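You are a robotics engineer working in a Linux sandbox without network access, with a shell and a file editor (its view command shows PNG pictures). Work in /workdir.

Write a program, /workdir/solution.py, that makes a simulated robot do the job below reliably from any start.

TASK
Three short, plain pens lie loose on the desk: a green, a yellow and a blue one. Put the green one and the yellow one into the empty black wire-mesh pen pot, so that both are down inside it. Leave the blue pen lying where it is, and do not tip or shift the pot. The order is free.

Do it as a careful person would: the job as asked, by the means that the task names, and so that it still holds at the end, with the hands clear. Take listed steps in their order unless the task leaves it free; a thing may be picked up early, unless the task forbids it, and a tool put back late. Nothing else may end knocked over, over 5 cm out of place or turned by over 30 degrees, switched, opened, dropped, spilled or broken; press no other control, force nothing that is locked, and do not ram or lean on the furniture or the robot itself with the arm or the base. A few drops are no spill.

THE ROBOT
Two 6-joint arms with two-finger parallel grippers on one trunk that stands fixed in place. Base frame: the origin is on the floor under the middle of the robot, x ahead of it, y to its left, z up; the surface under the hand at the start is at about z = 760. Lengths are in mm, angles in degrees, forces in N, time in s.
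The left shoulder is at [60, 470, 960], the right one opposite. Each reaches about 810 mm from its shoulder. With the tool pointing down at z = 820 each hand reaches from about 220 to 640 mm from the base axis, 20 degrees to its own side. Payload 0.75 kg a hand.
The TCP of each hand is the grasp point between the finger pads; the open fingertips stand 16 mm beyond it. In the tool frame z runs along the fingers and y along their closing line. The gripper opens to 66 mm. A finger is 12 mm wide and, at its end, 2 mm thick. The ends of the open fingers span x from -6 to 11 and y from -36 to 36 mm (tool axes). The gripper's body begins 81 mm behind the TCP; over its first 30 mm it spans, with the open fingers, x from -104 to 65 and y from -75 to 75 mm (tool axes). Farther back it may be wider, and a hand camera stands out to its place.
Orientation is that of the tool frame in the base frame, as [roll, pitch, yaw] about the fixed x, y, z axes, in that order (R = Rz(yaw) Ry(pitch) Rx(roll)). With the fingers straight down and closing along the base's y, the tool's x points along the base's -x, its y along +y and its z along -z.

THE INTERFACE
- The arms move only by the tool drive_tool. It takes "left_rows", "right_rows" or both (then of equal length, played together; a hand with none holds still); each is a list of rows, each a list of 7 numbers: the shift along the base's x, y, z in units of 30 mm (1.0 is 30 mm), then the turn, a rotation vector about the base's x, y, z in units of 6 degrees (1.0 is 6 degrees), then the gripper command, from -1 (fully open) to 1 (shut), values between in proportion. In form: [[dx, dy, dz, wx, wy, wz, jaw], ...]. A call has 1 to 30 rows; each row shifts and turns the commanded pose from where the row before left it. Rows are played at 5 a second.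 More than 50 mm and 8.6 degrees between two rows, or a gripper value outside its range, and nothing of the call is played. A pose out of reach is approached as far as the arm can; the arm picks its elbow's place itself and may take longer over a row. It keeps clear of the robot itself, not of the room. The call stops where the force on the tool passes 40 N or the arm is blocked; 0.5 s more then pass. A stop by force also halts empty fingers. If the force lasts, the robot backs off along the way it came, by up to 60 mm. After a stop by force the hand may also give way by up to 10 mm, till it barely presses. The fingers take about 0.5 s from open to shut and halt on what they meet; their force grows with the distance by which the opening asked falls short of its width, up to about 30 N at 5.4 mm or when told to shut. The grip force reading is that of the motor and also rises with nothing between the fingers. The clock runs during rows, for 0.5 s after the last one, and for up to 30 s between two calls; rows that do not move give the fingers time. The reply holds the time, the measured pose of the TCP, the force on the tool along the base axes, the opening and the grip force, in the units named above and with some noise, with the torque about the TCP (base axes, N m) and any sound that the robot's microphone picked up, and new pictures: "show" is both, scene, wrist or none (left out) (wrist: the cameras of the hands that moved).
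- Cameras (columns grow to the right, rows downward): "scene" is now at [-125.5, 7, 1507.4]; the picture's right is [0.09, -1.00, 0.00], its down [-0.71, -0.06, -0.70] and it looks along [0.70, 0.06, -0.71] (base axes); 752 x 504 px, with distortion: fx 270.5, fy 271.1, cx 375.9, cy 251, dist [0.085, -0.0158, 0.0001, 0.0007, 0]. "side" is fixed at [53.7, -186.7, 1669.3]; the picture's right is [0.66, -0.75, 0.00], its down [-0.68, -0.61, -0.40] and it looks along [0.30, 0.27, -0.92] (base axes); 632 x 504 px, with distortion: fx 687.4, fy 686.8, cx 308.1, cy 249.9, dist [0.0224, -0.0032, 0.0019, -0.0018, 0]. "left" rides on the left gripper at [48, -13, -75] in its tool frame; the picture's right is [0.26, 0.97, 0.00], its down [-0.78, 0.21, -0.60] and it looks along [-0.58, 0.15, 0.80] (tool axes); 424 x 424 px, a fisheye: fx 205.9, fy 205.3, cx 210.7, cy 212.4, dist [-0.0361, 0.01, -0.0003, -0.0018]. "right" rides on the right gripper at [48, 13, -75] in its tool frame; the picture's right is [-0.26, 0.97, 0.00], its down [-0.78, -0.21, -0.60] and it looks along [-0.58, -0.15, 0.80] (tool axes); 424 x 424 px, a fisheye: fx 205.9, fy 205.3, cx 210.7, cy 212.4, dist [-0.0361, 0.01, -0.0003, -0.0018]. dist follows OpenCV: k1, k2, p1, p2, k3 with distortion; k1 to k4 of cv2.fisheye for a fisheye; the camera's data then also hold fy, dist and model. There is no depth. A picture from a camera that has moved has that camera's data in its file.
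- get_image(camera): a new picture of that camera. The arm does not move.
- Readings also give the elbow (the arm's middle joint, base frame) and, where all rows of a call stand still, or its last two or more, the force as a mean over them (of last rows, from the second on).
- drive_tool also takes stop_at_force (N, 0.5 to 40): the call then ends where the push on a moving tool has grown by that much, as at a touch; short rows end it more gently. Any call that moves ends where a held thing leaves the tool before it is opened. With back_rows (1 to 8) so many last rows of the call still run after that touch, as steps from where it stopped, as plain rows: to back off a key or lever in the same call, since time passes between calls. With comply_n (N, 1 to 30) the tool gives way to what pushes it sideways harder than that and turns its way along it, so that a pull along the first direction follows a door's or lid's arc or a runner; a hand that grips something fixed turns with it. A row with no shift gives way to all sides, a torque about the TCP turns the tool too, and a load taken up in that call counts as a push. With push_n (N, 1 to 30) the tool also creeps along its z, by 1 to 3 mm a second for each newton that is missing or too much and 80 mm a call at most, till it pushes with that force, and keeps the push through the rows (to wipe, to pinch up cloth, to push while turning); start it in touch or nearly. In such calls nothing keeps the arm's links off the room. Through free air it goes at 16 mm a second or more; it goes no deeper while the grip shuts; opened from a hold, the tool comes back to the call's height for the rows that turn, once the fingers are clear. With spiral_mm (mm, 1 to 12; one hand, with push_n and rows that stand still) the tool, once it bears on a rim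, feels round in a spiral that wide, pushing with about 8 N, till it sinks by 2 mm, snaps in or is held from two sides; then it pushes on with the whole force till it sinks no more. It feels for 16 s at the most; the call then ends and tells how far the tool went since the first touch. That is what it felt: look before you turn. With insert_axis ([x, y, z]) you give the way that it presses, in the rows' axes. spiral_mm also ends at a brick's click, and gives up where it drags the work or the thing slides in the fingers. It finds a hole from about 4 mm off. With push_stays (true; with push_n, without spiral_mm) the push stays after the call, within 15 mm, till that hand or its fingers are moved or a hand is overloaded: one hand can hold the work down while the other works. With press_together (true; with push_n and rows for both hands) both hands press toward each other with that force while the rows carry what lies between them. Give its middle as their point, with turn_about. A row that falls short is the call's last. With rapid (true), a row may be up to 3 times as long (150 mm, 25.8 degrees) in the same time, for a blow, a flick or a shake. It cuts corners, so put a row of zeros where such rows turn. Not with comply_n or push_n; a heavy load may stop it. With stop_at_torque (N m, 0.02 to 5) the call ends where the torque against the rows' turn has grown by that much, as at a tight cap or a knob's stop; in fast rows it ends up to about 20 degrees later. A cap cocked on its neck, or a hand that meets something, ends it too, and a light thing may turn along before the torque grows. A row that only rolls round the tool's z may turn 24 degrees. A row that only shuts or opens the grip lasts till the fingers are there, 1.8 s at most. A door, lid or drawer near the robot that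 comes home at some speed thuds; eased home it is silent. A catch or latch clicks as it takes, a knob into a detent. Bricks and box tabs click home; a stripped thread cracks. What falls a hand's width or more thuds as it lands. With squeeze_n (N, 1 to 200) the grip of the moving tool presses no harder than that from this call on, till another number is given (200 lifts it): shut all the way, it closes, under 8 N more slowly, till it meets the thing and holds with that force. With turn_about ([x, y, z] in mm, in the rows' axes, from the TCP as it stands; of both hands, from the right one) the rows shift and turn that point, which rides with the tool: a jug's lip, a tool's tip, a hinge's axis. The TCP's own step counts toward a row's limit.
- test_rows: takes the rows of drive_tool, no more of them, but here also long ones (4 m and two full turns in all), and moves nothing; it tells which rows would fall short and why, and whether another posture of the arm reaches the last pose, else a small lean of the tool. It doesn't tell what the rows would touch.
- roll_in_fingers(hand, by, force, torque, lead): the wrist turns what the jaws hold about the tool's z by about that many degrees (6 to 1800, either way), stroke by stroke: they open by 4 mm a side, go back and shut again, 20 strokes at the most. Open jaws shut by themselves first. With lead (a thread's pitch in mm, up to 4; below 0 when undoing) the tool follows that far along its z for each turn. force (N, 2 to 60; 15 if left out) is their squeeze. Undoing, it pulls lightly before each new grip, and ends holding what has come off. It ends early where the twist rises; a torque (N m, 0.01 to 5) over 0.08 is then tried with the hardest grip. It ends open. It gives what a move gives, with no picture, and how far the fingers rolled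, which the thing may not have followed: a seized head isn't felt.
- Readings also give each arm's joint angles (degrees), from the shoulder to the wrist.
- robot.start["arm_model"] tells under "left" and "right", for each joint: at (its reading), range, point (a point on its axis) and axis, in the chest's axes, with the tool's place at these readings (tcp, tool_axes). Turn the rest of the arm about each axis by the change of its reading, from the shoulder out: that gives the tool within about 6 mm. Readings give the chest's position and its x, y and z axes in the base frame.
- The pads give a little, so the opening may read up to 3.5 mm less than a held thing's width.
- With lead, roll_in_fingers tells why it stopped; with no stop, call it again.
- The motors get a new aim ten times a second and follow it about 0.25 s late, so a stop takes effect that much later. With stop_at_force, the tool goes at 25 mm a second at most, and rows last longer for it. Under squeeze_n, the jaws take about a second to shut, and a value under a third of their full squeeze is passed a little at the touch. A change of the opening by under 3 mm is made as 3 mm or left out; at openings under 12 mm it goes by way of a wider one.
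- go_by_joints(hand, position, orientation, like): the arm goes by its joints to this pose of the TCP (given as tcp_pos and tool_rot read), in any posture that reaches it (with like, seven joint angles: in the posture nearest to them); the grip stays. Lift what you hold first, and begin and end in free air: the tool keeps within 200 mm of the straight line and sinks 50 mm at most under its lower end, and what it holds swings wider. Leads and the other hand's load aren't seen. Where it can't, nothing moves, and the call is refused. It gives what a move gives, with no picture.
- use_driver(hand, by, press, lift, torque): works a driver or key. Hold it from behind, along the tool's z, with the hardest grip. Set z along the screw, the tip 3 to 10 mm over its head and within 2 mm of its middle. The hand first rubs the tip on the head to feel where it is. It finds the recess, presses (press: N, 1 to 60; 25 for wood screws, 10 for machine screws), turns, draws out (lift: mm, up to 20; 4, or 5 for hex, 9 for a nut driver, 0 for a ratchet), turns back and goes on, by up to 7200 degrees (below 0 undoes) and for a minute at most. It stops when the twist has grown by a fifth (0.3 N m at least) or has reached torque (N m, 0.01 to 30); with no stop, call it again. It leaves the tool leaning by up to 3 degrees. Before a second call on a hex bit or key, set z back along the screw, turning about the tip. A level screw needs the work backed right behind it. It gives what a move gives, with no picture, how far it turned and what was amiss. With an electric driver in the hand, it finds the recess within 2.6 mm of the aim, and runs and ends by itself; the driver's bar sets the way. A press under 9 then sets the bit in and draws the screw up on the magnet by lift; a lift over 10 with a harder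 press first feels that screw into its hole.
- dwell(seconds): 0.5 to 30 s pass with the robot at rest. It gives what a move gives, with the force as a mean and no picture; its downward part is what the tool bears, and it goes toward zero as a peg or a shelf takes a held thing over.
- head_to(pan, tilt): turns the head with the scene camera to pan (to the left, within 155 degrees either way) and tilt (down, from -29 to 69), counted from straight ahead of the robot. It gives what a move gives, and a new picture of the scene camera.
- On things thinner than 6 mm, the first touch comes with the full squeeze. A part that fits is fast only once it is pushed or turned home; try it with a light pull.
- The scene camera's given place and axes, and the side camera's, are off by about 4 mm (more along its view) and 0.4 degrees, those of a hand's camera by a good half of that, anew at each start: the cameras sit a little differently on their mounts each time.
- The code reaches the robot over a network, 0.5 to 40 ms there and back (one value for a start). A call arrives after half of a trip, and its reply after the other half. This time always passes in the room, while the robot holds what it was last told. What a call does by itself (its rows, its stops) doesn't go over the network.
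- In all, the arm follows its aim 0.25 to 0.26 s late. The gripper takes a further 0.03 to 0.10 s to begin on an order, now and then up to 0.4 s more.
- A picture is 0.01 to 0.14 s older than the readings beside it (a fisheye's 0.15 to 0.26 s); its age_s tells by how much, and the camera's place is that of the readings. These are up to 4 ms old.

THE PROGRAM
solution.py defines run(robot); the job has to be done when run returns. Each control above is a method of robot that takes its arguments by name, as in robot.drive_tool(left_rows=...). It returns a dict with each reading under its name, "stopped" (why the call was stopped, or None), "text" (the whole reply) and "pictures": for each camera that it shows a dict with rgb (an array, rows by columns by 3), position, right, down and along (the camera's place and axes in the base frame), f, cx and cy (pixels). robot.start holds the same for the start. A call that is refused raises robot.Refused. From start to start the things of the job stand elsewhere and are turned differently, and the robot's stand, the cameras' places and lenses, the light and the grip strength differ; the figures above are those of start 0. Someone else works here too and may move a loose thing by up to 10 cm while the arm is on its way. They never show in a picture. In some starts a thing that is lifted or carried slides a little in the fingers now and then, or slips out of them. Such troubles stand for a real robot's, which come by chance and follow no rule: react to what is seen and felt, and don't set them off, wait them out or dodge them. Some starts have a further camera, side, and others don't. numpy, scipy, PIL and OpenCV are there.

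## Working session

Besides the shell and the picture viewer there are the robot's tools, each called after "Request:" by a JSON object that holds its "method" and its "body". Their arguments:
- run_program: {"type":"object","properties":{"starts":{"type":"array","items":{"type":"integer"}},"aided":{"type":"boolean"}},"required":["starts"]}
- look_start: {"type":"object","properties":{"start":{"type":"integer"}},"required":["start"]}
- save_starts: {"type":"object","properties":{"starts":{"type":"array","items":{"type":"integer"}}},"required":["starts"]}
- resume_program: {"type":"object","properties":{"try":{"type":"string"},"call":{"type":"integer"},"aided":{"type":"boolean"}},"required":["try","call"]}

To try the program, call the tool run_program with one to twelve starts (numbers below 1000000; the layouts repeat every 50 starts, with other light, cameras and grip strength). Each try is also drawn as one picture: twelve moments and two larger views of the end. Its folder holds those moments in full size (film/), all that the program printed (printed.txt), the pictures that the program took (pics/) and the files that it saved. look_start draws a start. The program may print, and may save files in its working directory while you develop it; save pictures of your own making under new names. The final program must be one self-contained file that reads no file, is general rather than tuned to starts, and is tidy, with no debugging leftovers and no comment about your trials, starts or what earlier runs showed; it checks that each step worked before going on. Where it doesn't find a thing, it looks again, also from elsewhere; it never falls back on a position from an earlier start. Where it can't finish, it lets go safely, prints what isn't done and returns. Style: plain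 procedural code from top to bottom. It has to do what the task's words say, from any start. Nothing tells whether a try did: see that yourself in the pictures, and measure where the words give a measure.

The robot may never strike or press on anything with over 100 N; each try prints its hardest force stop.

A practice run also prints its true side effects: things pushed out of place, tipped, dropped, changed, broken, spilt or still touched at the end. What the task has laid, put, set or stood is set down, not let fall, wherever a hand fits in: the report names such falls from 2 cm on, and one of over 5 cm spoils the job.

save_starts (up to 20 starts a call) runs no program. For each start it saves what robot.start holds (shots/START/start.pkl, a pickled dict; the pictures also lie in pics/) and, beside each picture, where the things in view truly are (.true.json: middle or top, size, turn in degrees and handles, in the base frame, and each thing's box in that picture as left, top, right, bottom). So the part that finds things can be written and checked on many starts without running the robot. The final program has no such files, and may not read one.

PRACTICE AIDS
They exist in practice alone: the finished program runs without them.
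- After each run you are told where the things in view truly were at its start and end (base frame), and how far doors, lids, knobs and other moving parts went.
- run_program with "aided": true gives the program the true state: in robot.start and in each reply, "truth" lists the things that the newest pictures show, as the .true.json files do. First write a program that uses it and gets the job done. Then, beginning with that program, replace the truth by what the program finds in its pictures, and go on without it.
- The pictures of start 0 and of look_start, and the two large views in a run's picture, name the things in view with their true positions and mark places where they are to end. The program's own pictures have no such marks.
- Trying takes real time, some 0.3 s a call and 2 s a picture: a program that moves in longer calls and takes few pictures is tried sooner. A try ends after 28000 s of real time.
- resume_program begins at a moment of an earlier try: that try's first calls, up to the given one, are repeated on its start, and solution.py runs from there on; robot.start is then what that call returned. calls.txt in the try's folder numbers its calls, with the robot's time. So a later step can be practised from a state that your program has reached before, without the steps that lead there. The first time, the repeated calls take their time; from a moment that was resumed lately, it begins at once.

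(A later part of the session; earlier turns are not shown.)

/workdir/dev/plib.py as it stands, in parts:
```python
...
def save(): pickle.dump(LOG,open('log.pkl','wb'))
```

Request:
{"method": "run_program", "body": {"starts": [20,21,22,23,24,25,26,27,28,29]}}

```text
start 20: the program ran to its end; ended at 198 s after 104 calls; force stops 0; side effects: none; picture: runs/035_start20/film.png
truly, at the start (base frame, mm): green mini pen middle [400.0, -120.0, 763.0], turned -70.0 degrees; pen pot middle [354.0, 36.0, 809.0], turned -136.0 degrees; yellow mini pen middle [400.0, 120.0, 763.0], turned -110.0 degrees; blue mini pen middle [400.0, 220.0, 763.0], turned -110.0 degrees; cream note card middle [540.0, 190.0, 761.0], turned -90.0 degrees; floral pocket mirror middle [541.0, -145.0, 765.0], turned -130.0 degrees; paste brush middle [323.0, 400.0, 765.0], turned -90.0 degrees; order pad middle [585.0, 40.0, 764.0], turned -86.0 degrees; lemon print bag clip lever middle [577.0, -268.0, 781.0], turned to -0.0 degrees (shut 0.0, open 20.0); lemon print bag clip middle [580.0, -267.0, 775.0], turned -69.0 degrees; paper flower middle [590.0, 285.0, 760.0], turned -80.0 degrees; ink pad lid middle [534.0, 380.0, 775.0], turned to -0.0 degrees (shut 0.0, open 178.0); ink pad middle [534.0, 380.0, 767.0], turned -90.0 degrees; green note card middle [640.0, 190.0, 761.0], turned -90.0 degrees; long marker cap middle [571.0, -368.0, 775.0], turned 83.0 degrees
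truly, at the end (base frame, mm): green mini pen middle [354.0, 36.0, 783.0], turned 143.0 degrees; pen pot middle [354.0, 36.0, 809.0], turned -136.0 degrees; yellow mini pen middle [348.0, 31.0, 787.0], turned 58.0 degrees; paste brush middle [323.0, 400.0, 765.0], turned -90.0 degrees; blue mini pen middle [400.0, 220.0, 763.0], turned -110.0 degrees; ink pad lid middle [534.0, 380.0, 775.0], turned to -0.0 degrees (shut 0.0, open 178.0); ink pad middle [534.0, 380.0, 767.0], turned -90.0 degrees; long marker cap middle [571.0, -368.0, 775.0], turned 83.0 degrees; lemon print bag clip lever middle [577.0, -268.0, 781.0], turned to -0.0 degrees (shut 0.0, open 20.0); grey floral bag clip lever middle [570.0, -232.0, 781.0], turned to -0.0 degrees (shut 0.0, open 20.0); lemon print bag clip middle [580.0, -267.0, 775.0], turned -69.0 degrees; rubber stamp middle [550.0, 490.0, 799.0], turned -90.0 degrees; cream note card middle [540.0, 190.0, 761.0], turned -90.0 degrees; paper flower middle [590.0, 285.0, 760.0], turned -80.0 degrees; lilac crystal pen middle [605.0, -352.0, 774.0], turned 85.0 degrees; floral pocket mirror middle [541.0, -145.0, 765.0], turned -130.0 degrees
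truly, parts that move: lemon print bag clip lever turns from 0 (shut) to 20 (open) degrees: -0 at the start, -0 to -0 on the way, -0 at the end; ink pad lid turns from 0 (shut) to 178 (open) degrees: -0 at the start, -0 to -0 on the way, -0 at the end; grey floral bag clip lever turns from 0 (shut) to 20 (open) degrees: -0 at the start, -0 to -0 on the way, -0 at the end
Done: the green and the yellow pen are in the pot.

start 21: the program ran to its end; ended at 197 s after 105 calls; force stops 0; side effects: none; picture: runs/035_start21/film.png
truly, at the start (base frame, mm): green mini pen middle [400.0, -120.0, 763.0], turned -70.0 degrees; pen pot middle [407.0, -37.0, 809.0], turned -108.0 degrees; yellow mini pen middle [400.0, 120.0, 763.0], turned -110.0 degrees; blue mini pen middle [400.0, 220.0, 763.0], turned -110.0 degrees; floral pocket mirror middle [541.0, -145.0, 765.0], turned -130.0 degrees; grey floral bag clip lever middle [570.0, -232.0, 781.0], turned to -0.0 degrees (shut 0.0, open 20.0); grey floral bag clip middle [572.0, -230.0, 775.0], turned -55.0 degrees; lemon print bag clip lever middle [577.0, -268.0, 781.0], turned to -0.0 degrees (shut 0.0, open 20.0); cream note card middle [540.0, 190.0, 761.0], turned -90.0 degrees; paste brush middle [323.0, 400.0, 765.0], turned -90.0 degrees; lemon print bag clip middle [580.0, -267.0, 775.0], turned -69.0 degrees
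truly, at the end (base frame, mm): green mini pen middle [407.0, -37.0, 783.0], turned -153.0 degrees; pen pot middle [407.0, -37.0, 809.0], turned -108.0 degrees; yellow mini pen middle [400.0, -45.0, 787.0], turned 3.0 degrees; paste brush middle [323.0, 400.0, 765.0], turned -90.0 degrees; blue mini pen middle [400.0, 220.0, 763.0], turned -110.0 degrees; ink pad lid middle [534.0, 380.0, 775.0], turned to -0.0 degrees (shut 0.0, open 178.0); ink pad middle [534.0, 380.0, 767.0], turned -90.0 degrees; long marker cap middle [571.0, -368.0, 775.0], turned 83.0 degrees; lemon print bag clip lever middle [577.0, -268.0, 781.0], turned to -0.0 degrees (shut 0.0, open 20.0); grey floral bag clip lever middle [570.0, -232.0, 781.0], turned to -0.0 degrees (shut 0.0, open 20.0); lemon print bag clip middle [580.0, -267.0, 775.0], turned -69.0 degrees; grey floral bag clip middle [572.0, -230.0, 775.0], turned -55.0 degrees; lilac crystal pen middle [605.0, -352.0, 774.0], turned 85.0 degrees; rubber stamp middle [550.0, 490.0, 799.0], turned -90.0 degrees; cream note card middle [540.0, 190.0, 761.0], turned -90.0 degrees; floral pocket mirror middle [541.0, -145.0, 765.0], turned -130.0 degrees
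truly, parts that move: grey floral bag clip lever turns from 0 (shut) to 20 (open) degrees: -0 at the start, -0 to -0 on the way, -0 at the end; lemon print bag clip lever turns from 0 (shut) to 20 (open) degrees: -0 at the start, -0 to -0 on the way, -0 at the end; ink pad lid turns from 0 (shut) to 178 (open) degrees: -0 at the start, -0 to -0 on the way, -0 at the end
Done: the green and the yellow pen are in the pot.

start 22: the program ran to its end; ended at 200 s after 107 calls; force stops 0; side effects: none; picture: runs/035_start22/film.png
truly, at the start (base frame, mm): green mini pen middle [400.0, -120.0, 763.0], turned -70.0 degrees; pen pot middle [426.0, -5.0, 809.0], turned 1.0 degrees; yellow mini pen middle [400.0, 120.0, 763.0], turned -110.0 degrees; blue mini pen middle [400.0, 220.0, 763.0], turned -110.0 degrees; floral pocket mirror middle [541.0, -145.0, 765.0], turned -130.0 degrees; grey floral bag clip lever middle [570.0, -232.0, 781.0], turned to -0.0 degrees (shut 0.0, open 20.0); grey floral bag clip middle [572.0, -230.0, 775.0], turned -55.0 degrees; paste brush middle [323.0, 400.0, 765.0], turned -90.0 degrees; cream note card middle [540.0, 190.0, 761.0], turned -90.0 degrees; lemon print bag clip lever middle [577.0, -268.0, 781.0], turned to -0.0 degrees (shut 0.0, open 20.0); lemon print bag clip middle [580.0, -267.0, 775.0], turned -69.0 degrees; order pad middle [585.0, 40.0, 764.0], turned -86.0 degrees; pink flower magnet middle [638.0, -202.0, 783.0], turned -90.0 degrees; yellow flower magnet middle [636.0, -226.0, 783.0], turned -90.0 degrees; ink pad lid middle [534.0, 380.0, 775.0], turned to -0.0 degrees (shut 0.0, open 178.0); mint sticky note pad middle [654.0, -217.0, 774.0], turned -85.0 degrees
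truly, at the end (base frame, mm): green mini pen middle [426.0, -6.0, 783.0], turned -62.0 degrees; pen pot middle [426.0, -5.0, 809.0], turned 1.0 degrees; yellow mini pen middle [419.0, -11.0, 786.0], turned -2.0 degrees; paste brush middle [323.0, 400.0, 765.0], turned -90.0 degrees; blue mini pen middle [400.0, 220.0, 763.0], turned -110.0 degrees; ink pad lid middle [534.0, 380.0, 775.0], turned to -0.0 degrees (shut 0.0, open 178.0); ink pad middle [534.0, 380.0, 767.0], turned -90.0 degrees; long marker cap middle [571.0, -368.0, 775.0], turned 83.0 degrees; lemon print bag clip lever middle [577.0, -268.0, 781.0], turned to -0.0 degrees (shut 0.0, open 20.0); grey floral bag clip lever middle [570.0, -232.0, 781.0], turned to -0.0 degrees (shut 0.0, open 20.0); lemon print bag clip middle [580.0, -267.0, 775.0], turned -69.0 degrees; grey floral bag clip middle [572.0, -230.0, 775.0], turned -55.0 degrees; rubber stamp middle [550.0, 490.0, 799.0], turned -90.0 degrees; cream note card middle [540.0, 190.0, 761.0], turned -90.0 degrees; paper flower middle [590.0, 285.0, 760.0], turned -80.0 degrees; lilac crystal pen middle [605.0, -352.0, 774.0], turned 85.0 degrees
truly, parts that move: grey floral bag clip lever turns from 0 (shut) to 20 (open) degrees: -0 at the start, -0 to -0 on the way, -0 at the end; lemon print bag clip lever turns from 0 (shut) to 20 (open) degrees: -0 at the start, -0 to -0 on the way, -0 at the end; ink pad lid turns from 0 (shut) to 178 (open) degrees: -0 at the start, -0 to -0 on the way, -0 at the end
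Done: the green and the yellow pen are in the pot.

start 23: the program ran to its end; ended at 200 s after 110 calls; force stops 0; side effects: none; picture: runs/035_start23/film.png
truly, at the start (base frame, mm): green mini pen middle [400.0, -120.0, 763.0], turned -70.0 degrees; pen pot middle [368.0, 44.0, 809.0], turned 105.0 degrees; yellow mini pen middle [400.0, 120.0, 763.0], turned -110.0 degrees; blue mini pen middle [400.0, 220.0, 763.0], turned -110.0 degrees; floral pocket mirror middle [541.0, -145.0, 765.0], turned -130.0 degrees; grey floral bag clip lever middle [570.0, -232.0, 781.0], turned to -0.0 degrees (shut 0.0, open 20.0); grey floral bag clip middle [572.0, -230.0, 775.0], turned -55.0 degrees; lemon print bag clip lever middle [577.0, -268.0, 781.0], turned to -0.0 degrees (shut 0.0, open 20.0); lemon print bag clip middle [580.0, -267.0, 775.0], turned -69.0 degrees; paste brush middle [323.0, 400.0, 765.0], turned -90.0 degrees; cream note card middle [540.0, 190.0, 761.0], turned -90.0 degrees; pink flower magnet middle [638.0, -202.0, 783.0], turned -90.0 degrees; yellow flower magnet middle [636.0, -226.0, 783.0], turned -90.0 degrees; order pad middle [585.0, 40.0, 764.0], turned -86.0 degrees; long marker cap middle [571.0, -368.0, 775.0], turned 83.0 degrees; mint sticky note pad middle [654.0, -217.0, 774.0], turned -85.0 degrees
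truly, at the end (base frame, mm): green mini pen middle [366.0, 44.0, 784.0], turned 171.0 degrees; pen pot middle [368.0, 44.0, 809.0], turned 105.0 degrees; yellow mini pen middle [361.0, 38.0, 788.0], turned 35.0 degrees; paste brush middle [323.0, 400.0, 765.0], turned -90.0 degrees; blue mini pen middle [400.0, 220.0, 763.0], turned -110.0 degrees; ink pad lid middle [534.0, 380.0, 775.0], turned to -0.0 degrees (shut 0.0, open 178.0); ink pad middle [534.0, 380.0, 767.0], turned -90.0 degrees; long marker cap middle [571.0, -368.0, 775.0], turned 83.0 degrees; lemon print bag clip lever middle [577.0, -268.0, 781.0], turned to -0.0 degrees (shut 0.0, open 20.0); grey floral bag clip lever middle [570.0, -232.0, 781.0], turned to -0.0 degrees (shut 0.0, open 20.0); lemon print bag clip middle [580.0, -267.0, 775.0], turned -69.0 degrees; grey floral bag clip middle [572.0, -230.0, 775.0], turned -55.0 degrees; rubber stamp middle [550.0, 490.0, 799.0], turned -90.0 degrees; cream note card middle [540.0, 190.0, 761.0], turned -90.0 degrees; lilac crystal pen middle [605.0, -352.0, 774.0], turned 85.0 degrees; paper flower middle [590.0, 285.0, 760.0], turned -80.0 degrees
truly, parts that move: grey floral bag clip lever turns from 0 (shut) to 20 (open) degrees: -0 at the start, -0 to -0 on the way, -0 at the end; lemon print bag clip lever turns from 0 (shut) to 20 (open) degrees: -0 at the start, -0 to -0 on the way, -0 at the end; ink pad lid turns from 0 (shut) to 178 (open) degrees: -0 at the start, -0 to -0 on the way, -0 at the end
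Done: the green and the yellow pen are in the pot.

start 24: the program ran to its end; ended at 253 s after 135 calls; force stops 0; side effects: none; picture: runs/035_start24/film.png
truly, at the start (base frame, mm): green mini pen middle [450.0, -170.0, 763.0], turned -70.0 degrees; pen pot middle [353.0, -76.0, 809.0], turned -37.0 degrees; yellow mini pen middle [450.0, 70.0, 763.0], turned -110.0 degrees; blue mini pen middle [450.0, 170.0, 763.0], turned -110.0 degrees; floral pocket mirror middle [591.0, -195.0, 765.0], turned -130.0 degrees; grey floral bag clip lever middle [620.0, -282.0, 781.0], turned to -0.0 degrees (shut 0.0, open 20.0); grey floral bag clip middle [622.0, -280.0, 775.0], turned -55.0 degrees; lemon print bag clip lever middle [627.0, -318.0, 781.0], turned to -0.0 degrees (shut 0.0, open 20.0); lemon print bag clip middle [630.0, -317.0, 775.0], turned -69.0 degrees; long marker cap middle [621.0, -418.0, 775.0], turned 83.0 degrees; yellow flower magnet middle [686.0, -276.0, 783.0], turned -90.0 degrees; paste brush middle [373.0, 350.0, 765.0], turned -90.0 degrees; pink flower magnet middle [688.0, -252.0, 783.0], turned -90.0 degrees; floral click pen middle [666.0, -356.0, 774.0], turned 85.0 degrees; teal highlighter middle [679.0, -370.0, 776.0], turned 82.0 degrees; cream note card middle [590.0, 140.0, 761.0], turned -90.0 degrees
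truly, at the end (base frame, mm): green mini pen middle [345.0, -73.0, 786.0], turned 144.0 degrees; pen pot middle [353.0, -76.0, 809.0], turned -37.0 degrees; yellow mini pen middle [353.0, -76.0, 785.0], turned 48.0 degrees; paste brush middle [373.0, 350.0, 765.0], turned -90.0 degrees; blue mini pen middle [450.0, 170.0, 763.0], turned -110.0 degrees; ink pad lid middle [584.0, 330.0, 775.0], turned to -0.0 degrees (shut 0.0, open 178.0); ink pad middle [584.0, 330.0, 767.0], turned -90.0 degrees; rubber stamp middle [600.0, 440.0, 799.0], turned -90.0 degrees; grey floral bag clip lever middle [620.0, -282.0, 781.0], turned to -0.0 degrees (shut 0.0, open 20.0); lemon print bag clip lever middle [627.0, -318.0, 781.0], turned to -0.0 degrees (shut 0.0, open 20.0); grey floral bag clip middle [622.0, -280.0, 775.0], turned -55.0 degrees; lemon print bag clip middle [630.0, -317.0, 775.0], turned -69.0 degrees; long marker cap middle [621.0, -418.0, 775.0], turned 83.0 degrees; floral pocket mirror middle [591.0, -195.0, 765.0], turned -130.0 degrees; cream note card middle [590.0, 140.0, 761.0], turned -90.0 degrees; paper flower middle [640.0, 235.0, 760.0], turned -80.0 degrees
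truly, parts that move: grey floral bag clip lever turns from 0 (shut) to 20 (open) degrees: -0 at the start, -0 to -0 on the way, -0 at the end; lemon print bag clip lever turns from 0 (shut) to 20 (open) degrees: -0 at the start, -0 to -0 on the way, -0 at the end; ink pad lid turns from 0 (shut) to 178 (open) degrees: -0 at the start, -0 to -0 on the way, -0 at the end; correction tape supply reel turns from 0 (shut) to 360 (open) degrees: -0 at the start, -0 to -0 on the way, -0 at the end; top left drawer cabinet drawer slides from 0 (shut) to 315 (open) mm: 0 at the start, 0 to 0 on the way, 0 at the end
Done: the green and the yellow pen are in the pot.

start 25: the program ran to its end; ended at 401 s after 199 calls; force stops 0; side effects: none; picture: runs/035_start25/film.png
truly, at the start (base frame, mm): green mini pen middle [400.0, -120.0, 763.0], turned -70.0 degrees; pen pot middle [356.0, 54.0, 809.0], turned -172.0 degrees; yellow mini pen middle [400.0, 120.0, 763.0], turned -110.0 degrees; blue mini pen middle [400.0, 220.0, 763.0], turned -110.0 degrees; paste brush middle [323.0, 400.0, 765.0], turned -90.0 degrees; cream note card middle [540.0, 190.0, 761.0], turned -90.0 degrees; ink pad lid middle [534.0, 380.0, 775.0], turned to -0.0 degrees (shut 0.0, open 178.0); ink pad middle [534.0, 380.0, 767.0], turned -90.0 degrees; paper flower middle [590.0, 285.0, 760.0], turned -80.0 degrees; green note card middle [640.0, 190.0, 761.0], turned -90.0 degrees; order pad middle [585.0, 40.0, 764.0], turned -86.0 degrees; rubber stamp middle [550.0, 490.0, 799.0], turned -90.0 degrees; floral pocket mirror middle [541.0, -145.0, 765.0], turned -130.0 degrees; pink card offcut middle [660.0, 365.0, 760.0], turned -82.0 degrees
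truly, at the end (base frame, mm): green mini pen middle [369.0, 75.0, 803.0], turned 169.0 degrees; pen pot middle [356.0, 54.0, 809.0], turned -172.0 degrees; yellow mini pen middle [356.0, 54.0, 783.0], turned 35.0 degrees; paste brush middle [323.0, 400.0, 765.0], turned -90.0 degrees; blue mini pen middle [400.0, 220.0, 763.0], turned -110.0 degrees; ink pad lid middle [534.0, 380.0, 775.0], turned to -0.0 degrees (shut 0.0, open 178.0); ink pad middle [534.0, 380.0, 767.0], turned -90.0 degrees; lemon print bag clip lever middle [577.0, -268.0, 781.0], turned to -0.0 degrees (shut 0.0, open 20.0); grey floral bag clip lever middle [569.0, -232.0, 781.0], turned to -0.0 degrees (shut 0.0, open 20.0); rubber stamp middle [550.0, 490.0, 799.0], turned -90.0 degrees; cream note card middle [540.0, 190.0, 761.0], turned -90.0 degrees; lemon print bag clip middle [580.0, -267.0, 775.0], turned -69.0 degrees; paper flower middle [590.0, 285.0, 760.0], turned -80.0 degrees; lilac crystal pen middle [605.0, -352.0, 774.0], turned 85.0 degrees; floral pocket mirror middle [541.0, -145.0, 765.0], turned -130.0 degrees; teal highlighter middle [629.0, -321.0, 776.0], turned 82.0 degrees
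truly, parts that move: ink pad lid turns from 0 (shut) to 178 (open) degrees: -0 at the start, -0 to -0 on the way, -0 at the end; lemon print bag clip lever turns from 0 (shut) to 20 (open) degrees: -0 at the start, -0 to -0 on the way, -0 at the end; grey floral bag clip lever turns from 0 (shut) to 20 (open) degrees: -0 at the start, -0 to -0 on the way, -0 at the end; top left drawer cabinet drawer slides from 0 (shut) to 315 (open) mm: 0 at the start, 0 to 0 on the way, 0 at the end
Looking again: the left arm stopped: stopped in row 4 (left hand): the held thing left the tool; the commanded pose is now the measured one.
Done: the green and the yellow pen are in the pot.

start 26: the program ran to its end; ended at 259 s after 139 calls; force stops 0; side effects: none; picture: runs/035_start26/film.png
truly, at the start (base frame, mm): green mini pen middle [450.0, -70.0, 763.0], turned -70.0 degrees; pen pot middle [489.0, 79.0, 809.0], turned -44.0 degrees; yellow mini pen middle [450.0, 170.0, 763.0], turned -110.0 degrees; blue mini pen middle [450.0, 270.0, 763.0], turned -110.0 degrees; floral pocket mirror middle [591.0, -95.0, 765.0], turned -130.0 degrees; paste brush middle [373.0, 450.0, 765.0], turned -90.0 degrees; cream note card middle [590.0, 240.0, 761.0], turned -90.0 degrees; grey floral bag clip lever middle [620.0, -182.0, 781.0], turned to -0.0 degrees (shut 0.0, open 20.0); grey floral bag clip middle [622.0, -180.0, 775.0], turned -55.0 degrees; lemon print bag clip lever middle [627.0, -218.0, 781.0], turned to -0.0 degrees (shut 0.0, open 20.0); lemon print bag clip middle [630.0, -217.0, 775.0], turned -69.0 degrees; ink pad lid middle [584.0, 430.0, 775.0], turned to -0.0 degrees (shut 0.0, open 178.0); ink pad middle [584.0,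 430.0, 767.0], turned -90.0 degrees; paper flower middle [640.0, 335.0, 760.0], turned -80.0 degrees; order pad middle [635.0, 90.0, 764.0], turned -86.0 degrees; yellow flower magnet middle [686.0, -176.0, 783.0], turned -90.0 degrees
truly, at the end (base frame, mm): green mini pen middle [484.0, 72.0, 787.0], turned -148.0 degrees; pen pot middle [489.0, 79.0, 809.0], turned -44.0 degrees; yellow mini pen middle [489.0, 79.0, 783.0], turned 42.0 degrees; paste brush middle [373.0, 450.0, 765.0], turned -90.0 degrees; blue mini pen middle [450.0, 270.0, 763.0], turned -110.0 degrees; ink pad lid middle [584.0, 430.0, 775.0], turned to -0.0 degrees (shut 0.0, open 178.0); ink pad middle [584.0, 430.0, 767.0], turned -90.0 degrees; cream note card middle [590.0, 240.0, 761.0], turned -90.0 degrees; long marker cap middle [621.0, -318.0, 775.0], turned 83.0 degrees; paper flower middle [640.0, 335.0, 760.0], turned -80.0 degrees; lemon print bag clip lever middle [627.0, -218.0, 781.0], turned to -0.0 degrees (shut 0.0, open 20.0); lemon print bag clip middle [630.0, -217.0, 775.0], turned -69.0 degrees; grey floral bag clip lever middle [620.0, -182.0, 781.0], turned to -0.0 degrees (shut 0.0, open 20.0); rubber stamp middle [600.0, 540.0, 799.0], turned -90.0 degrees; grey floral bag clip middle [622.0, -180.0, 775.0], turned -55.0 degrees; lilac crystal pen middle [655.0, -302.0, 774.0], turned 85.0 degrees
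truly, parts that move: grey floral bag clip lever turns from 0 (shut) to 20 (open) degrees: -0 at the start, -0 to -0 on the way, -0 at the end; lemon print bag clip lever turns from 0 (shut) to 20 (open) degrees: -0 at the start, -0 to -0 on the way, -0 at the end; ink pad lid turns from 0 (shut) to 178 (open) degrees: -0 at the start, -0 to -0 on the way, -0 at the end; correction tape supply reel turns from 0 (shut) to 360 (open) degrees: -0 at the start, -0 to -0 on the way, -0 at the end; top left drawer cabinet drawer slides from 0 (shut) to 315 (open) mm: 0 at the start, 0 to 0 on the way, 0 at the end
Done: the green and the yellow pen are in the pot.

start 27: the program ran to its end; ended at 315 s after 166 calls; force stops 0; side effects: none; picture: runs/035_start27/film.png
truly, at the start (base frame, mm): green mini pen middle [450.0, -120.0, 763.0], turned -70.0 degrees; pen pot middle [430.0, 25.0, 809.0], turned -93.0 degrees; yellow mini pen middle [450.0, 120.0, 763.0], turned -110.0 degrees; blue mini pen middle [450.0, 220.0, 763.0], turned -110.0 degrees; paste brush middle [373.0, 400.0, 765.0], turned -90.0 degrees
truly, at the end (base frame, mm): green mini pen middle [430.0, 25.0, 783.0], turned 149.0 degrees; pen pot middle [430.0, 25.0, 809.0], turned -93.0 degrees; yellow mini pen middle [424.0, 19.0, 787.0], turned -153.0 degrees; paste brush middle [373.0, 400.0, 765.0], turned -90.0 degrees; blue mini pen middle [450.0, 220.0, 763.0], turned -110.0 degrees; ink pad lid middle [584.0, 380.0, 775.0], turned to -0.0 degrees (shut 0.0, open 178.0); ink pad middle [584.0, 380.0, 767.0], turned -90.0 degrees; lemon print bag clip lever middle [627.0, -268.0, 781.0], turned to -0.0 degrees (shut 0.0, open 20.0); grey floral bag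 clip lever middle [619.0, -232.0, 781.0], turned to -0.0 degrees (shut 0.0, open 20.0); rubber stamp middle [600.0, 490.0, 799.0], turned -90.0 degrees; cream note card middle [590.0, 190.0, 761.0], turned -90.0 degrees; floral pocket mirror middle [591.0, -145.0, 765.0], turned -130.0 degrees; lilac crystal pen middle [655.0, -352.0, 774.0], turned 85.0 degrees; paper flower middle [640.0, 285.0, 760.0], turned -80.0 degrees; white pencil middle [675.0, -363.0, 774.0], turned 83.0 degrees; teal highlighter middle [679.0, -321.0, 776.0], turned 82.0 degrees
truly, parts that move: ink pad lid turns from 0 (shut) to 178 (open) degrees: -0 at the start, -0 to -0 on the way, -0 at the end; lemon print bag clip lever turns from 0 (shut) to 20 (open) degrees: -0 at the start, -0 to -0 on the way, -0 at the end; correction tape supply reel turns from 0 (shut) to 360 (open) degrees: -0 at the start, -0 to -0 on the way, -0 at the end; grey floral bag clip lever turns from 0 (shut) to 20 (open) degrees: -0 at the start, -0 to -0 on the way, -0 at the end; top left drawer cabinet drawer slides from 0 (shut) to 315 (open) mm: 0 at the start, 0 to 0 on the way, 0 at the end
Looking again: the left arm stopped: stopped in row 9 (left hand): the held thing left the tool; the commanded pose is now the measured one.
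Done: the green and the yellow pen are in the pot.

start 28: the program ran to its end; ended at 194 s after 104 calls; force stops 0; side effects: none; picture: runs/035_start28/film.png
truly, at the start (base frame, mm): green mini pen middle [400.0, -170.0, 763.0], turned -70.0 degrees; pen pot middle [365.0, -38.0, 809.0], turned -114.0 degrees; yellow mini pen middle [400.0, 70.0, 763.0], turned -110.0 degrees; blue mini pen middle [400.0, 170.0, 763.0], turned -110.0 degrees; cream note card middle [540.0, 140.0, 761.0], turned -90.0 degrees; paste brush middle [323.0, 350.0, 765.0], turned -90.0 degrees; floral pocket mirror middle [541.0, -195.0, 765.0], turned -130.0 degrees; order pad middle [585.0, -10.0, 764.0], turned -86.0 degrees; lemon print bag clip lever middle [577.0, -318.0, 781.0], turned to -0.0 degrees (shut 0.0, open 20.0)
truly, at the end (base frame, mm): green mini pen middle [363.0, -37.0, 785.0], turned 128.0 degrees; pen pot middle [365.0, -38.0, 809.0], turned -114.0 degrees; yellow mini pen middle [357.0, -45.0, 788.0], turned 24.0 degrees; paste brush middle [323.0, 350.0, 765.0], turned -90.0 degrees; blue mini pen middle [400.0, 170.0, 763.0], turned -110.0 degrees; ink pad lid middle [534.0, 330.0, 775.0], turned to -0.0 degrees (shut 0.0, open 178.0); ink pad middle [534.0, 330.0, 767.0], turned -90.0 degrees; grey floral bag clip lever middle [570.0, -282.0, 781.0], turned to -0.0 degrees (shut 0.0, open 20.0); lemon print bag clip lever middle [577.0, -318.0, 781.0], turned to -0.0 degrees (shut 0.0, open 20.0); rubber stamp middle [550.0, 440.0, 799.0], turned -90.0 degrees; floral pocket mirror middle [541.0, -195.0, 765.0], turned -130.0 degrees; long marker cap middle [571.0, -418.0, 775.0], turned 83.0 degrees; lilac crystal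 pen middle [605.0, -402.0, 774.0], turned 85.0 degrees; teal highlighter middle [629.0, -370.0, 776.0], turned 82.0 degrees; floral click pen middle [616.0, -356.0, 774.0], turned 85.0 degrees; paper flower middle [590.0, 235.0, 760.0], turned -80.0 degrees
truly, parts that move: lemon print bag clip lever turns from 0 (shut) to 20 (open) degrees: -0 at the start, -0 to -0 on the way, -0 at the end; ink pad lid turns from 0 (shut) to 178 (open) degrees: -0 at the start, -0 to -0 on the way, -0 at the end; grey floral bag clip lever turns from 0 (shut) to 20 (open) degrees: -0 at the start, -0 to -0 on the way, -0 at the end; correction tape supply reel turns from 0 (shut) to 360 (open) degrees: -0 at the start, -0 to -0 on the way, -0 at the end
Done: the green and the yellow pen are in the pot.

start 29: the program ran to its end; ended at 196 s after 105 calls; force stops 0; side effects: none; picture: runs/035_start29/film.png
truly, at the start (base frame, mm): green mini pen middle [400.0, -120.0, 763.0], turned -70.0 degrees; pen pot middle [396.0, -46.0, 809.0], turned 67.0 degrees; yellow mini pen middle [400.0, 120.0, 763.0], turned -110.0 degrees; blue mini pen middle [400.0, 220.0, 763.0], turned -110.0 degrees; cream note card middle [540.0, 190.0, 761.0], turned -90.0 degrees; paste brush middle [323.0, 400.0, 765.0], turned -90.0 degrees; order pad middle [585.0, 40.0, 764.0], turned -86.0 degrees; ink pad lid middle [534.0, 380.0, 775.0], turned to -0.0 degrees (shut 0.0, open 178.0); paper flower middle [590.0, 285.0, 760.0], turned -80.0 degrees; ink pad middle [534.0, 380.0, 767.0], turned -90.0 degrees; floral pocket mirror middle [541.0, -145.0, 765.0], turned -130.0 degrees; green note card middle [640.0, 190.0, 761.0], turned -90.0 degrees
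truly, at the end (base frame, mm): green mini pen middle [397.0, -47.0, 785.0], turned 154.0 degrees; pen pot middle [396.0, -46.0, 809.0], turned 67.0 degrees; yellow mini pen middle [390.0, -54.0, 788.0], turned 27.0 degrees; paste brush middle [323.0, 400.0, 765.0], turned -90.0 degrees; blue mini pen middle [400.0, 220.0, 763.0], turned -110.0 degrees; ink pad lid middle [534.0, 380.0, 775.0], turned to -0.0 degrees (shut 0.0, open 178.0); ink pad middle [534.0, 380.0, 767.0], turned -90.0 degrees; long marker cap middle [571.0, -368.0, 775.0], turned 83.0 degrees; lemon print bag clip lever middle [577.0, -268.0, 781.0], turned to -0.0 degrees (shut 0.0, open 20.0); grey floral bag clip lever middle [569.0, -232.0, 781.0], turned to -0.0 degrees (shut 0.0, open 20.0); lemon print bag clip middle [580.0, -267.0, 775.0], turned -69.0 degrees; rubber stamp middle [550.0, 490.0, 799.0], turned -90.0 degrees; cream note card middle [540.0, 190.0, 761.0], turned -90.0 degrees; lilac crystal pen middle [605.0, -352.0, 774.0], turned 85.0 degrees; floral pocket mirror middle [541.0, -145.0, 765.0], turned -130.0 degrees; teal highlighter middle [629.0, -321.0, 776.0], turned 82.0 degrees
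truly, parts that move: ink pad lid turns from 0 (shut) to 178 (open) degrees: -0 at the start, -0 to -0 on the way, -0 at the end; lemon print bag clip lever turns from 0 (shut) to 20 (open) degrees: -0 at the start, -0 to -0 on the way, -0 at the end; grey floral bag clip lever turns from 0 (shut) to 20 (open) degrees: -0 at the start, -0 to -0 on the way, -0 at the end; correction tape supply reel turns from 0 (shut) to 360 (open) degrees: -0 at the start, -0 to -0 on the way, -0 at the end
Done: the green and the yellow pen are in the pot.
```

```bash
cd /workdir && ls runs | tail -12 && ls runs/035_start25 runs/035_start25/film && cat runs/035_start25/printed.txt && cat runs/035_start25/calls.txt | cut -c1-170 | sed -n 55,200p
```

```text
034_start510
034_start511
035_start20
035_start21
035_start22
035_start23
035_start24
035_start25
035_start26
035_start27
035_start28
035_start29
runs/035_start25:
calls.txt
film
film.png
pics
printed.txt
solution.py

runs/035_start25/film:
00_0s.png
01_26s.png
02_47s.png
03_67s.png
04_95s.png
05_119s.png
06_152s.png
07_189s.png
08_243s.png
09_285s.png
10_345s.png
11_401s.png
Looking again: the left arm stopped: stopped in row 4 (left hand): the held thing left the tool; the commanded pose is now the measured one.
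Done: the green and the yellow pen are in the pot.
55 103.4 s drive_tool
56 105.3 s drive_tool
57 109.6 s drive_tool
58 110.6 s head_to
59 114.9 s drive_tool
60 114.9 s get_image
61 118.6 s drive_tool
62 118.6 s get_image
63 127.0 s drive_tool
64 133.6 s drive_tool
65 135.7 s drive_tool
66 135.7 s get_image
67 139.8 s drive_tool
68 139.9 s get_image
69 142.3 s drive_tool
70 142.3 s get_image
71 144.4 s drive_tool
72 144.4 s get_image
73 145.8 s drive_tool
74 146.9 s drive_tool
75 148.0 s drive_tool
76 149.1 s drive_tool
77 150.2 s drive_tool
78 151.3 s drive_tool
79 152.1 s drive_tool
80 154.6 s drive_tool
81 156.3 s drive_tool
82 158.6 s drive_tool
83 165.2 s drive_tool
84 166.5 s drive_tool
85 167.5 s head_to
86 172.7 s drive_tool
87 172.7 s get_image
88 178.7 s drive_tool
89 181.2 s drive_tool
90 181.2 s get_image
91 188.5 s drive_tool
92 195.2 s drive_tool
93 197.1 s drive_tool
94 197.1 s get_image
95 205.0 s drive_tool
96 211.5 s drive_tool
97 214.8 s drive_tool
98 214.8 s get_image
99 217.1 s drive_tool
100 217.1 s get_image
101 219.4 s drive_tool
102 219.4 s get_image
103 220.7 s drive_tool
104 221.8 s drive_tool
105 222.9 s drive_tool
106 224.0 s drive_tool
107 225.1 s drive_tool
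108 226.2 s drive_tool
109 227.4 s drive_tool
110 228.1 s drive_tool
111 229.4 s drive_tool
112 230.7 s drive_tool
113 232.0 s drive_tool
114 233.4 s drive_tool
115 234.9 s drive_tool
116 236.6 s drive_tool
117 238.4 s drive_tool
118 239.7 s drive_tool
119 241.2 s drive_tool
120 242.9 s drive_tool
121 244.5 s drive_tool
122 251.0 s drive_tool
123 253.9 s drive_tool
124 254.9 s head_to
125 259.1 s drive_tool
126 259.1 s get_image
127 263.1 s drive_tool
128 263.1 s get_image
129 270.2 s drive_tool
130 276.8 s drive_tool
131 277.7 s drive_tool
132 277.7 s get_image
133 280.6 s drive_tool
134 280.6 s get_image
135 282.9 s drive_tool
136 282.9 s get_image
137 285.0 s drive_tool
138 285.0 s get_image
139 286.4 s drive_tool
140 287.5 s drive_tool
141 288.6 s drive_tool
142 289.7 s drive_tool
143 290.9 s drive_tool
144 291.6 s drive_tool
145 294.3 s drive_tool
146 296.0 s drive_tool
147 298.3 s drive_tool
148 304.9 s drive_tool
149 305.9 s drive_tool
150 306.9 s head_to
151 311.8 s drive_tool
152 311.9 s get_image
153 317.7 s drive_tool
154 320.0 s drive_tool
155 320.0 s get_image
156 327.2 s drive_tool
157 333.7 s drive_tool
158 335.8 s drive_tool
159 335.8 s get_image
160 339.0 s drive_tool
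161 339.0 s get_image
162 341.3 s drive_tool
163 341.3 s get_image
164 343.4 s drive_tool
165 343.5 s get_image
166 344.8 s drive_tool
167 345.9 s drive_tool
168 347.0 s drive_tool
169 348.1 s drive_tool
170 349.2 s drive_tool
171 350.4 s drive_tool
172 351.5 s drive_tool
173 352.6 s drive_tool
174 353.3 s drive_tool
175 354.8 s drive_tool
176 356.1 s drive_tool
177 357.5 s drive_tool
178 359.7 s drive_tool
179 361.2 s drive_tool
180 362.9 s drive_tool
181 365.2 s drive_tool
182 371.8 s drive_tool
183 373.5 s drive_tool
184 373.5 s get_image
185 375.6 s drive_tool
186 375.6 s get_image
187 377.8 s drive_tool
188 377.8 s get_image
189 380.1 s drive_tool
190 380.1 s get_image
191 383.5 s drive_tool
192 385.0 s drive_tool
193 386.8 s drive_tool
194 388.7 s drive_tool
195 392.0 s drive_tool
196 393.0 s head_to
197 397.2 s drive_tool
198 397.2 s get_image
199 401.3 s drive_tool
```

View /workdir/runs/035_start25/film.png

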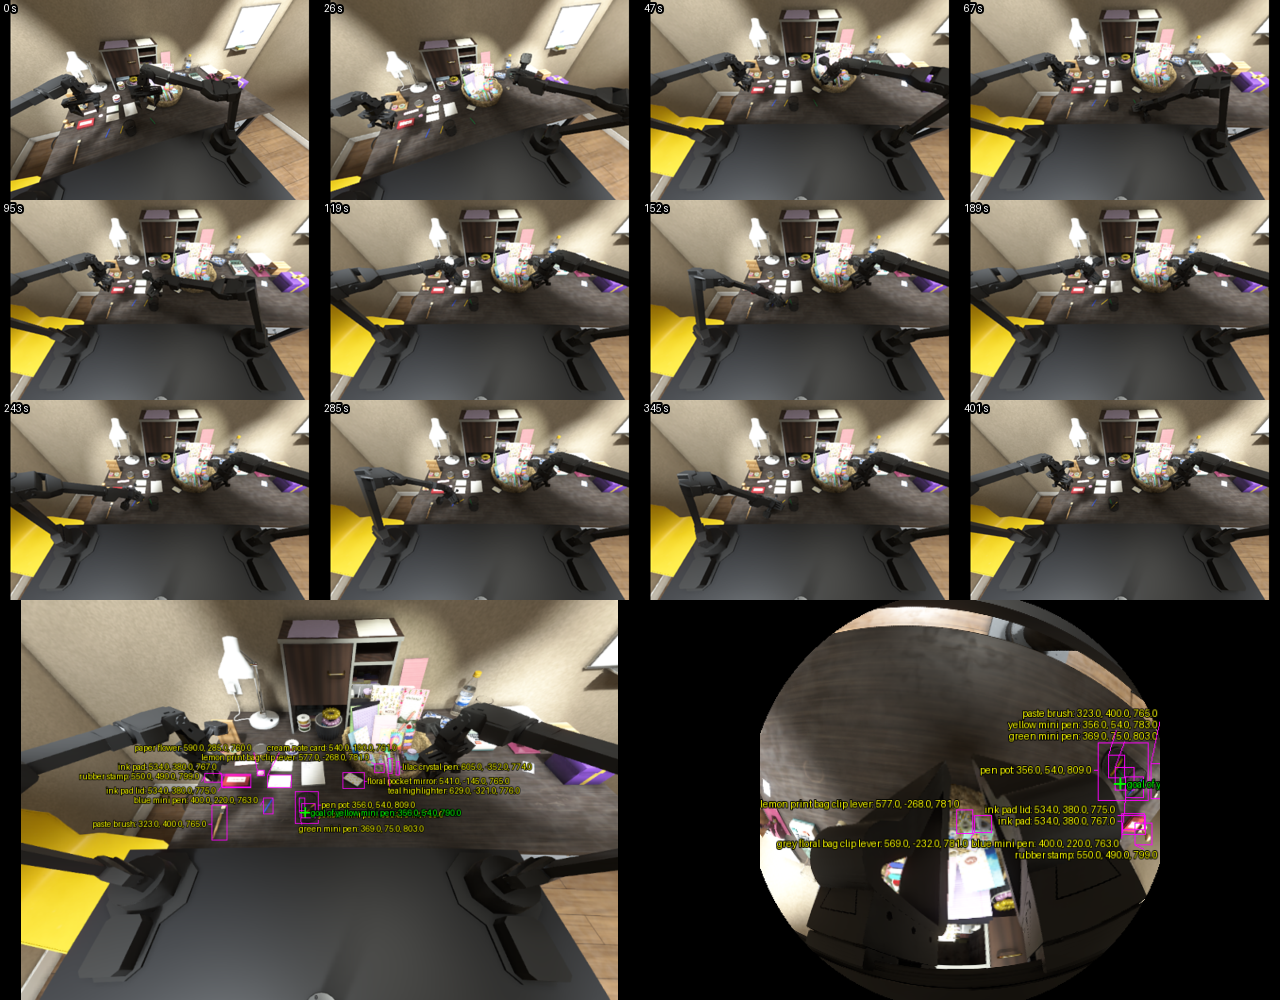

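View /workdir/runs/035_start27/film.png

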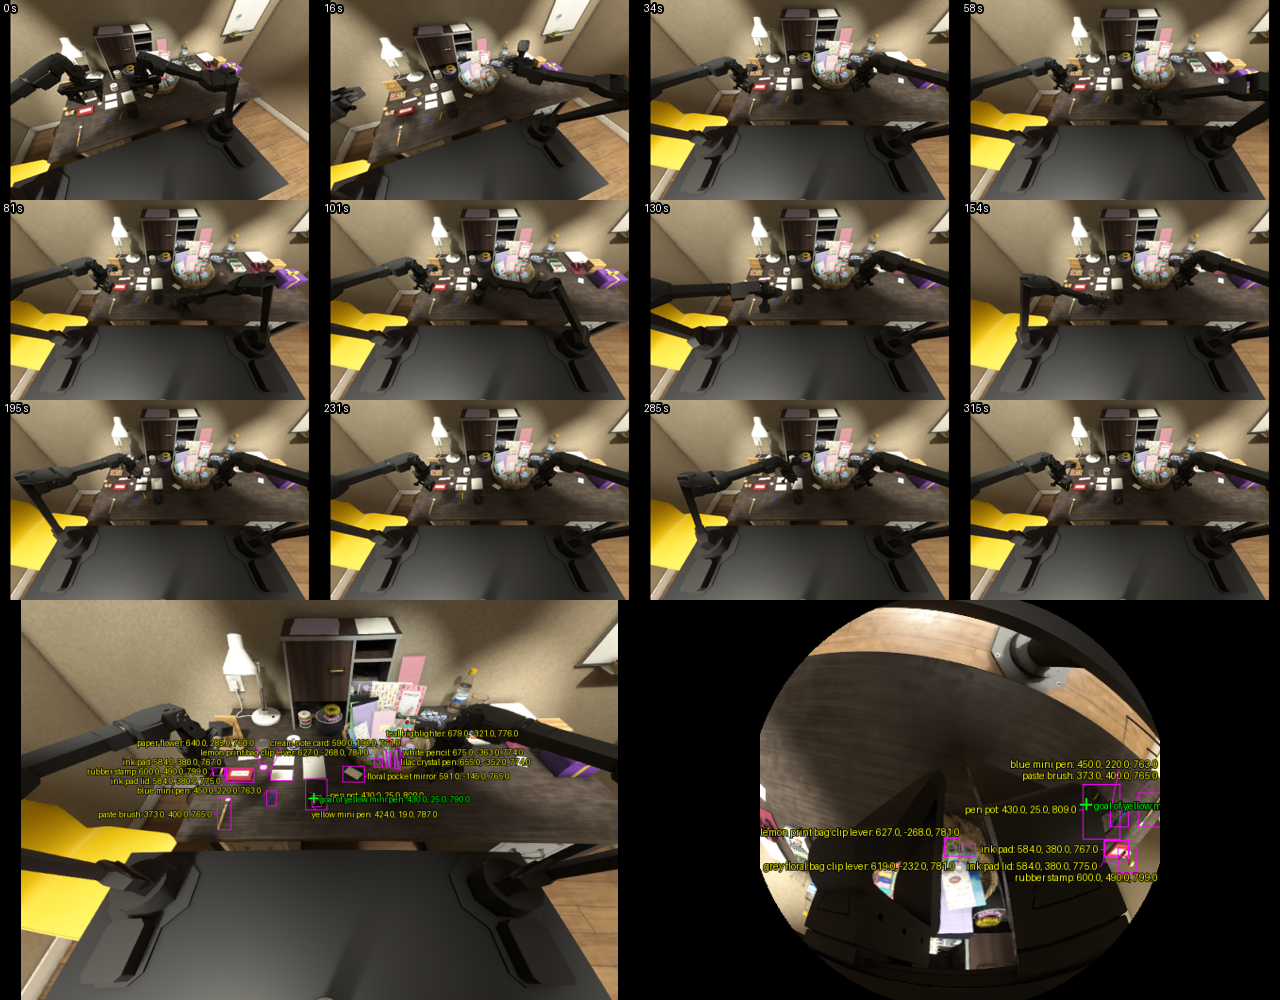

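```bash
cd /workdir && ls runs/035_start25/pics | tail -8 && cat > dev/t_last.py <<'EOF'
import sys, glob, os
from PIL import Image, ImageDraw
run = sys.argv[1]
tiles = []
for d in sorted(glob.glob(f'runs/{run}_start*'), key=lambda s: int(s.split('start')[1])):
    pics = sorted(p for p in glob.glob(d + '/pics/*.png') if 'left' in p or 'right' in p)
    im = Image.open(pics[-1]).convert('RGB')
    w, h = im.size
    im = im.crop((w//2-60, h//2-80, w//2+60, h//2+40)).resize((320, 320), Image.LANCZOS).point(lambda v: min(255, int(255*(v/255)**0.7)))
    ImageDraw.Draw(im).text((4, 4), os.path.basename(d) + ' ' + os.path.basename(pics[-1]), fill=(255, 255, 0))
    tiles.append(im)
n = 5
sheet = Image.new('RGB', (320*n, 320*((len(tiles)+n-1)//n)))
for i, t in enumerate(tiles):
    sheet.paste(t, (320*(i % n), 320*(i//n)))
sheet.save(f'dev/last_{run}.png')
EOF
python3 dev/t_last.py 035
```

```text
222_left.json
222_left.png
224_left.json
224_left.png
231_scene.json
231_scene.png
233_left.json
233_left.png
```

View /workdir/dev/last_035.png

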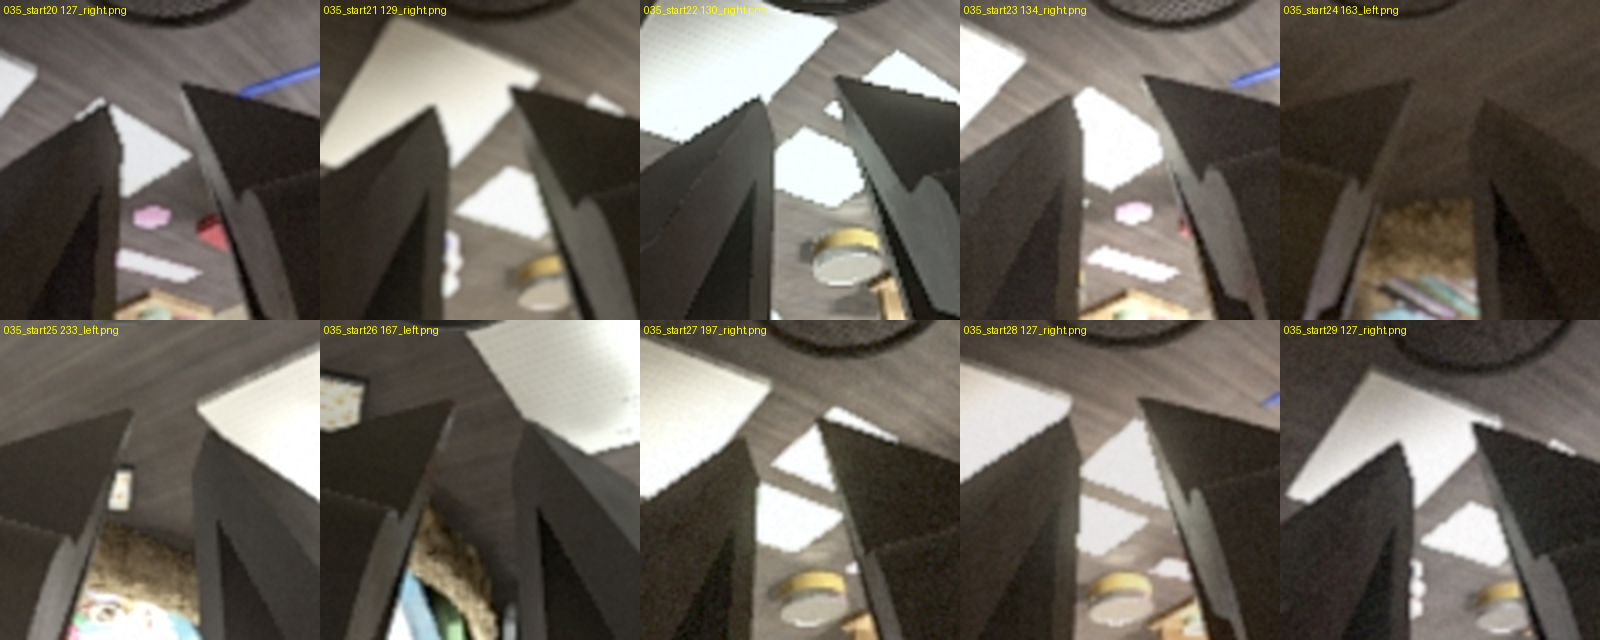

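```bash
cd /workdir && sed -i 's/im.crop((w\/\/2-60, h\/\/2-80, w\/\/2+60, h\/\/2+40))/im.crop((w\/\/2-65, h\/\/2-185, w\/\/2+65, h\/\/2-55))/' dev/t_last.py && python3 dev/t_last.py 035
```

```text
(no output)
```

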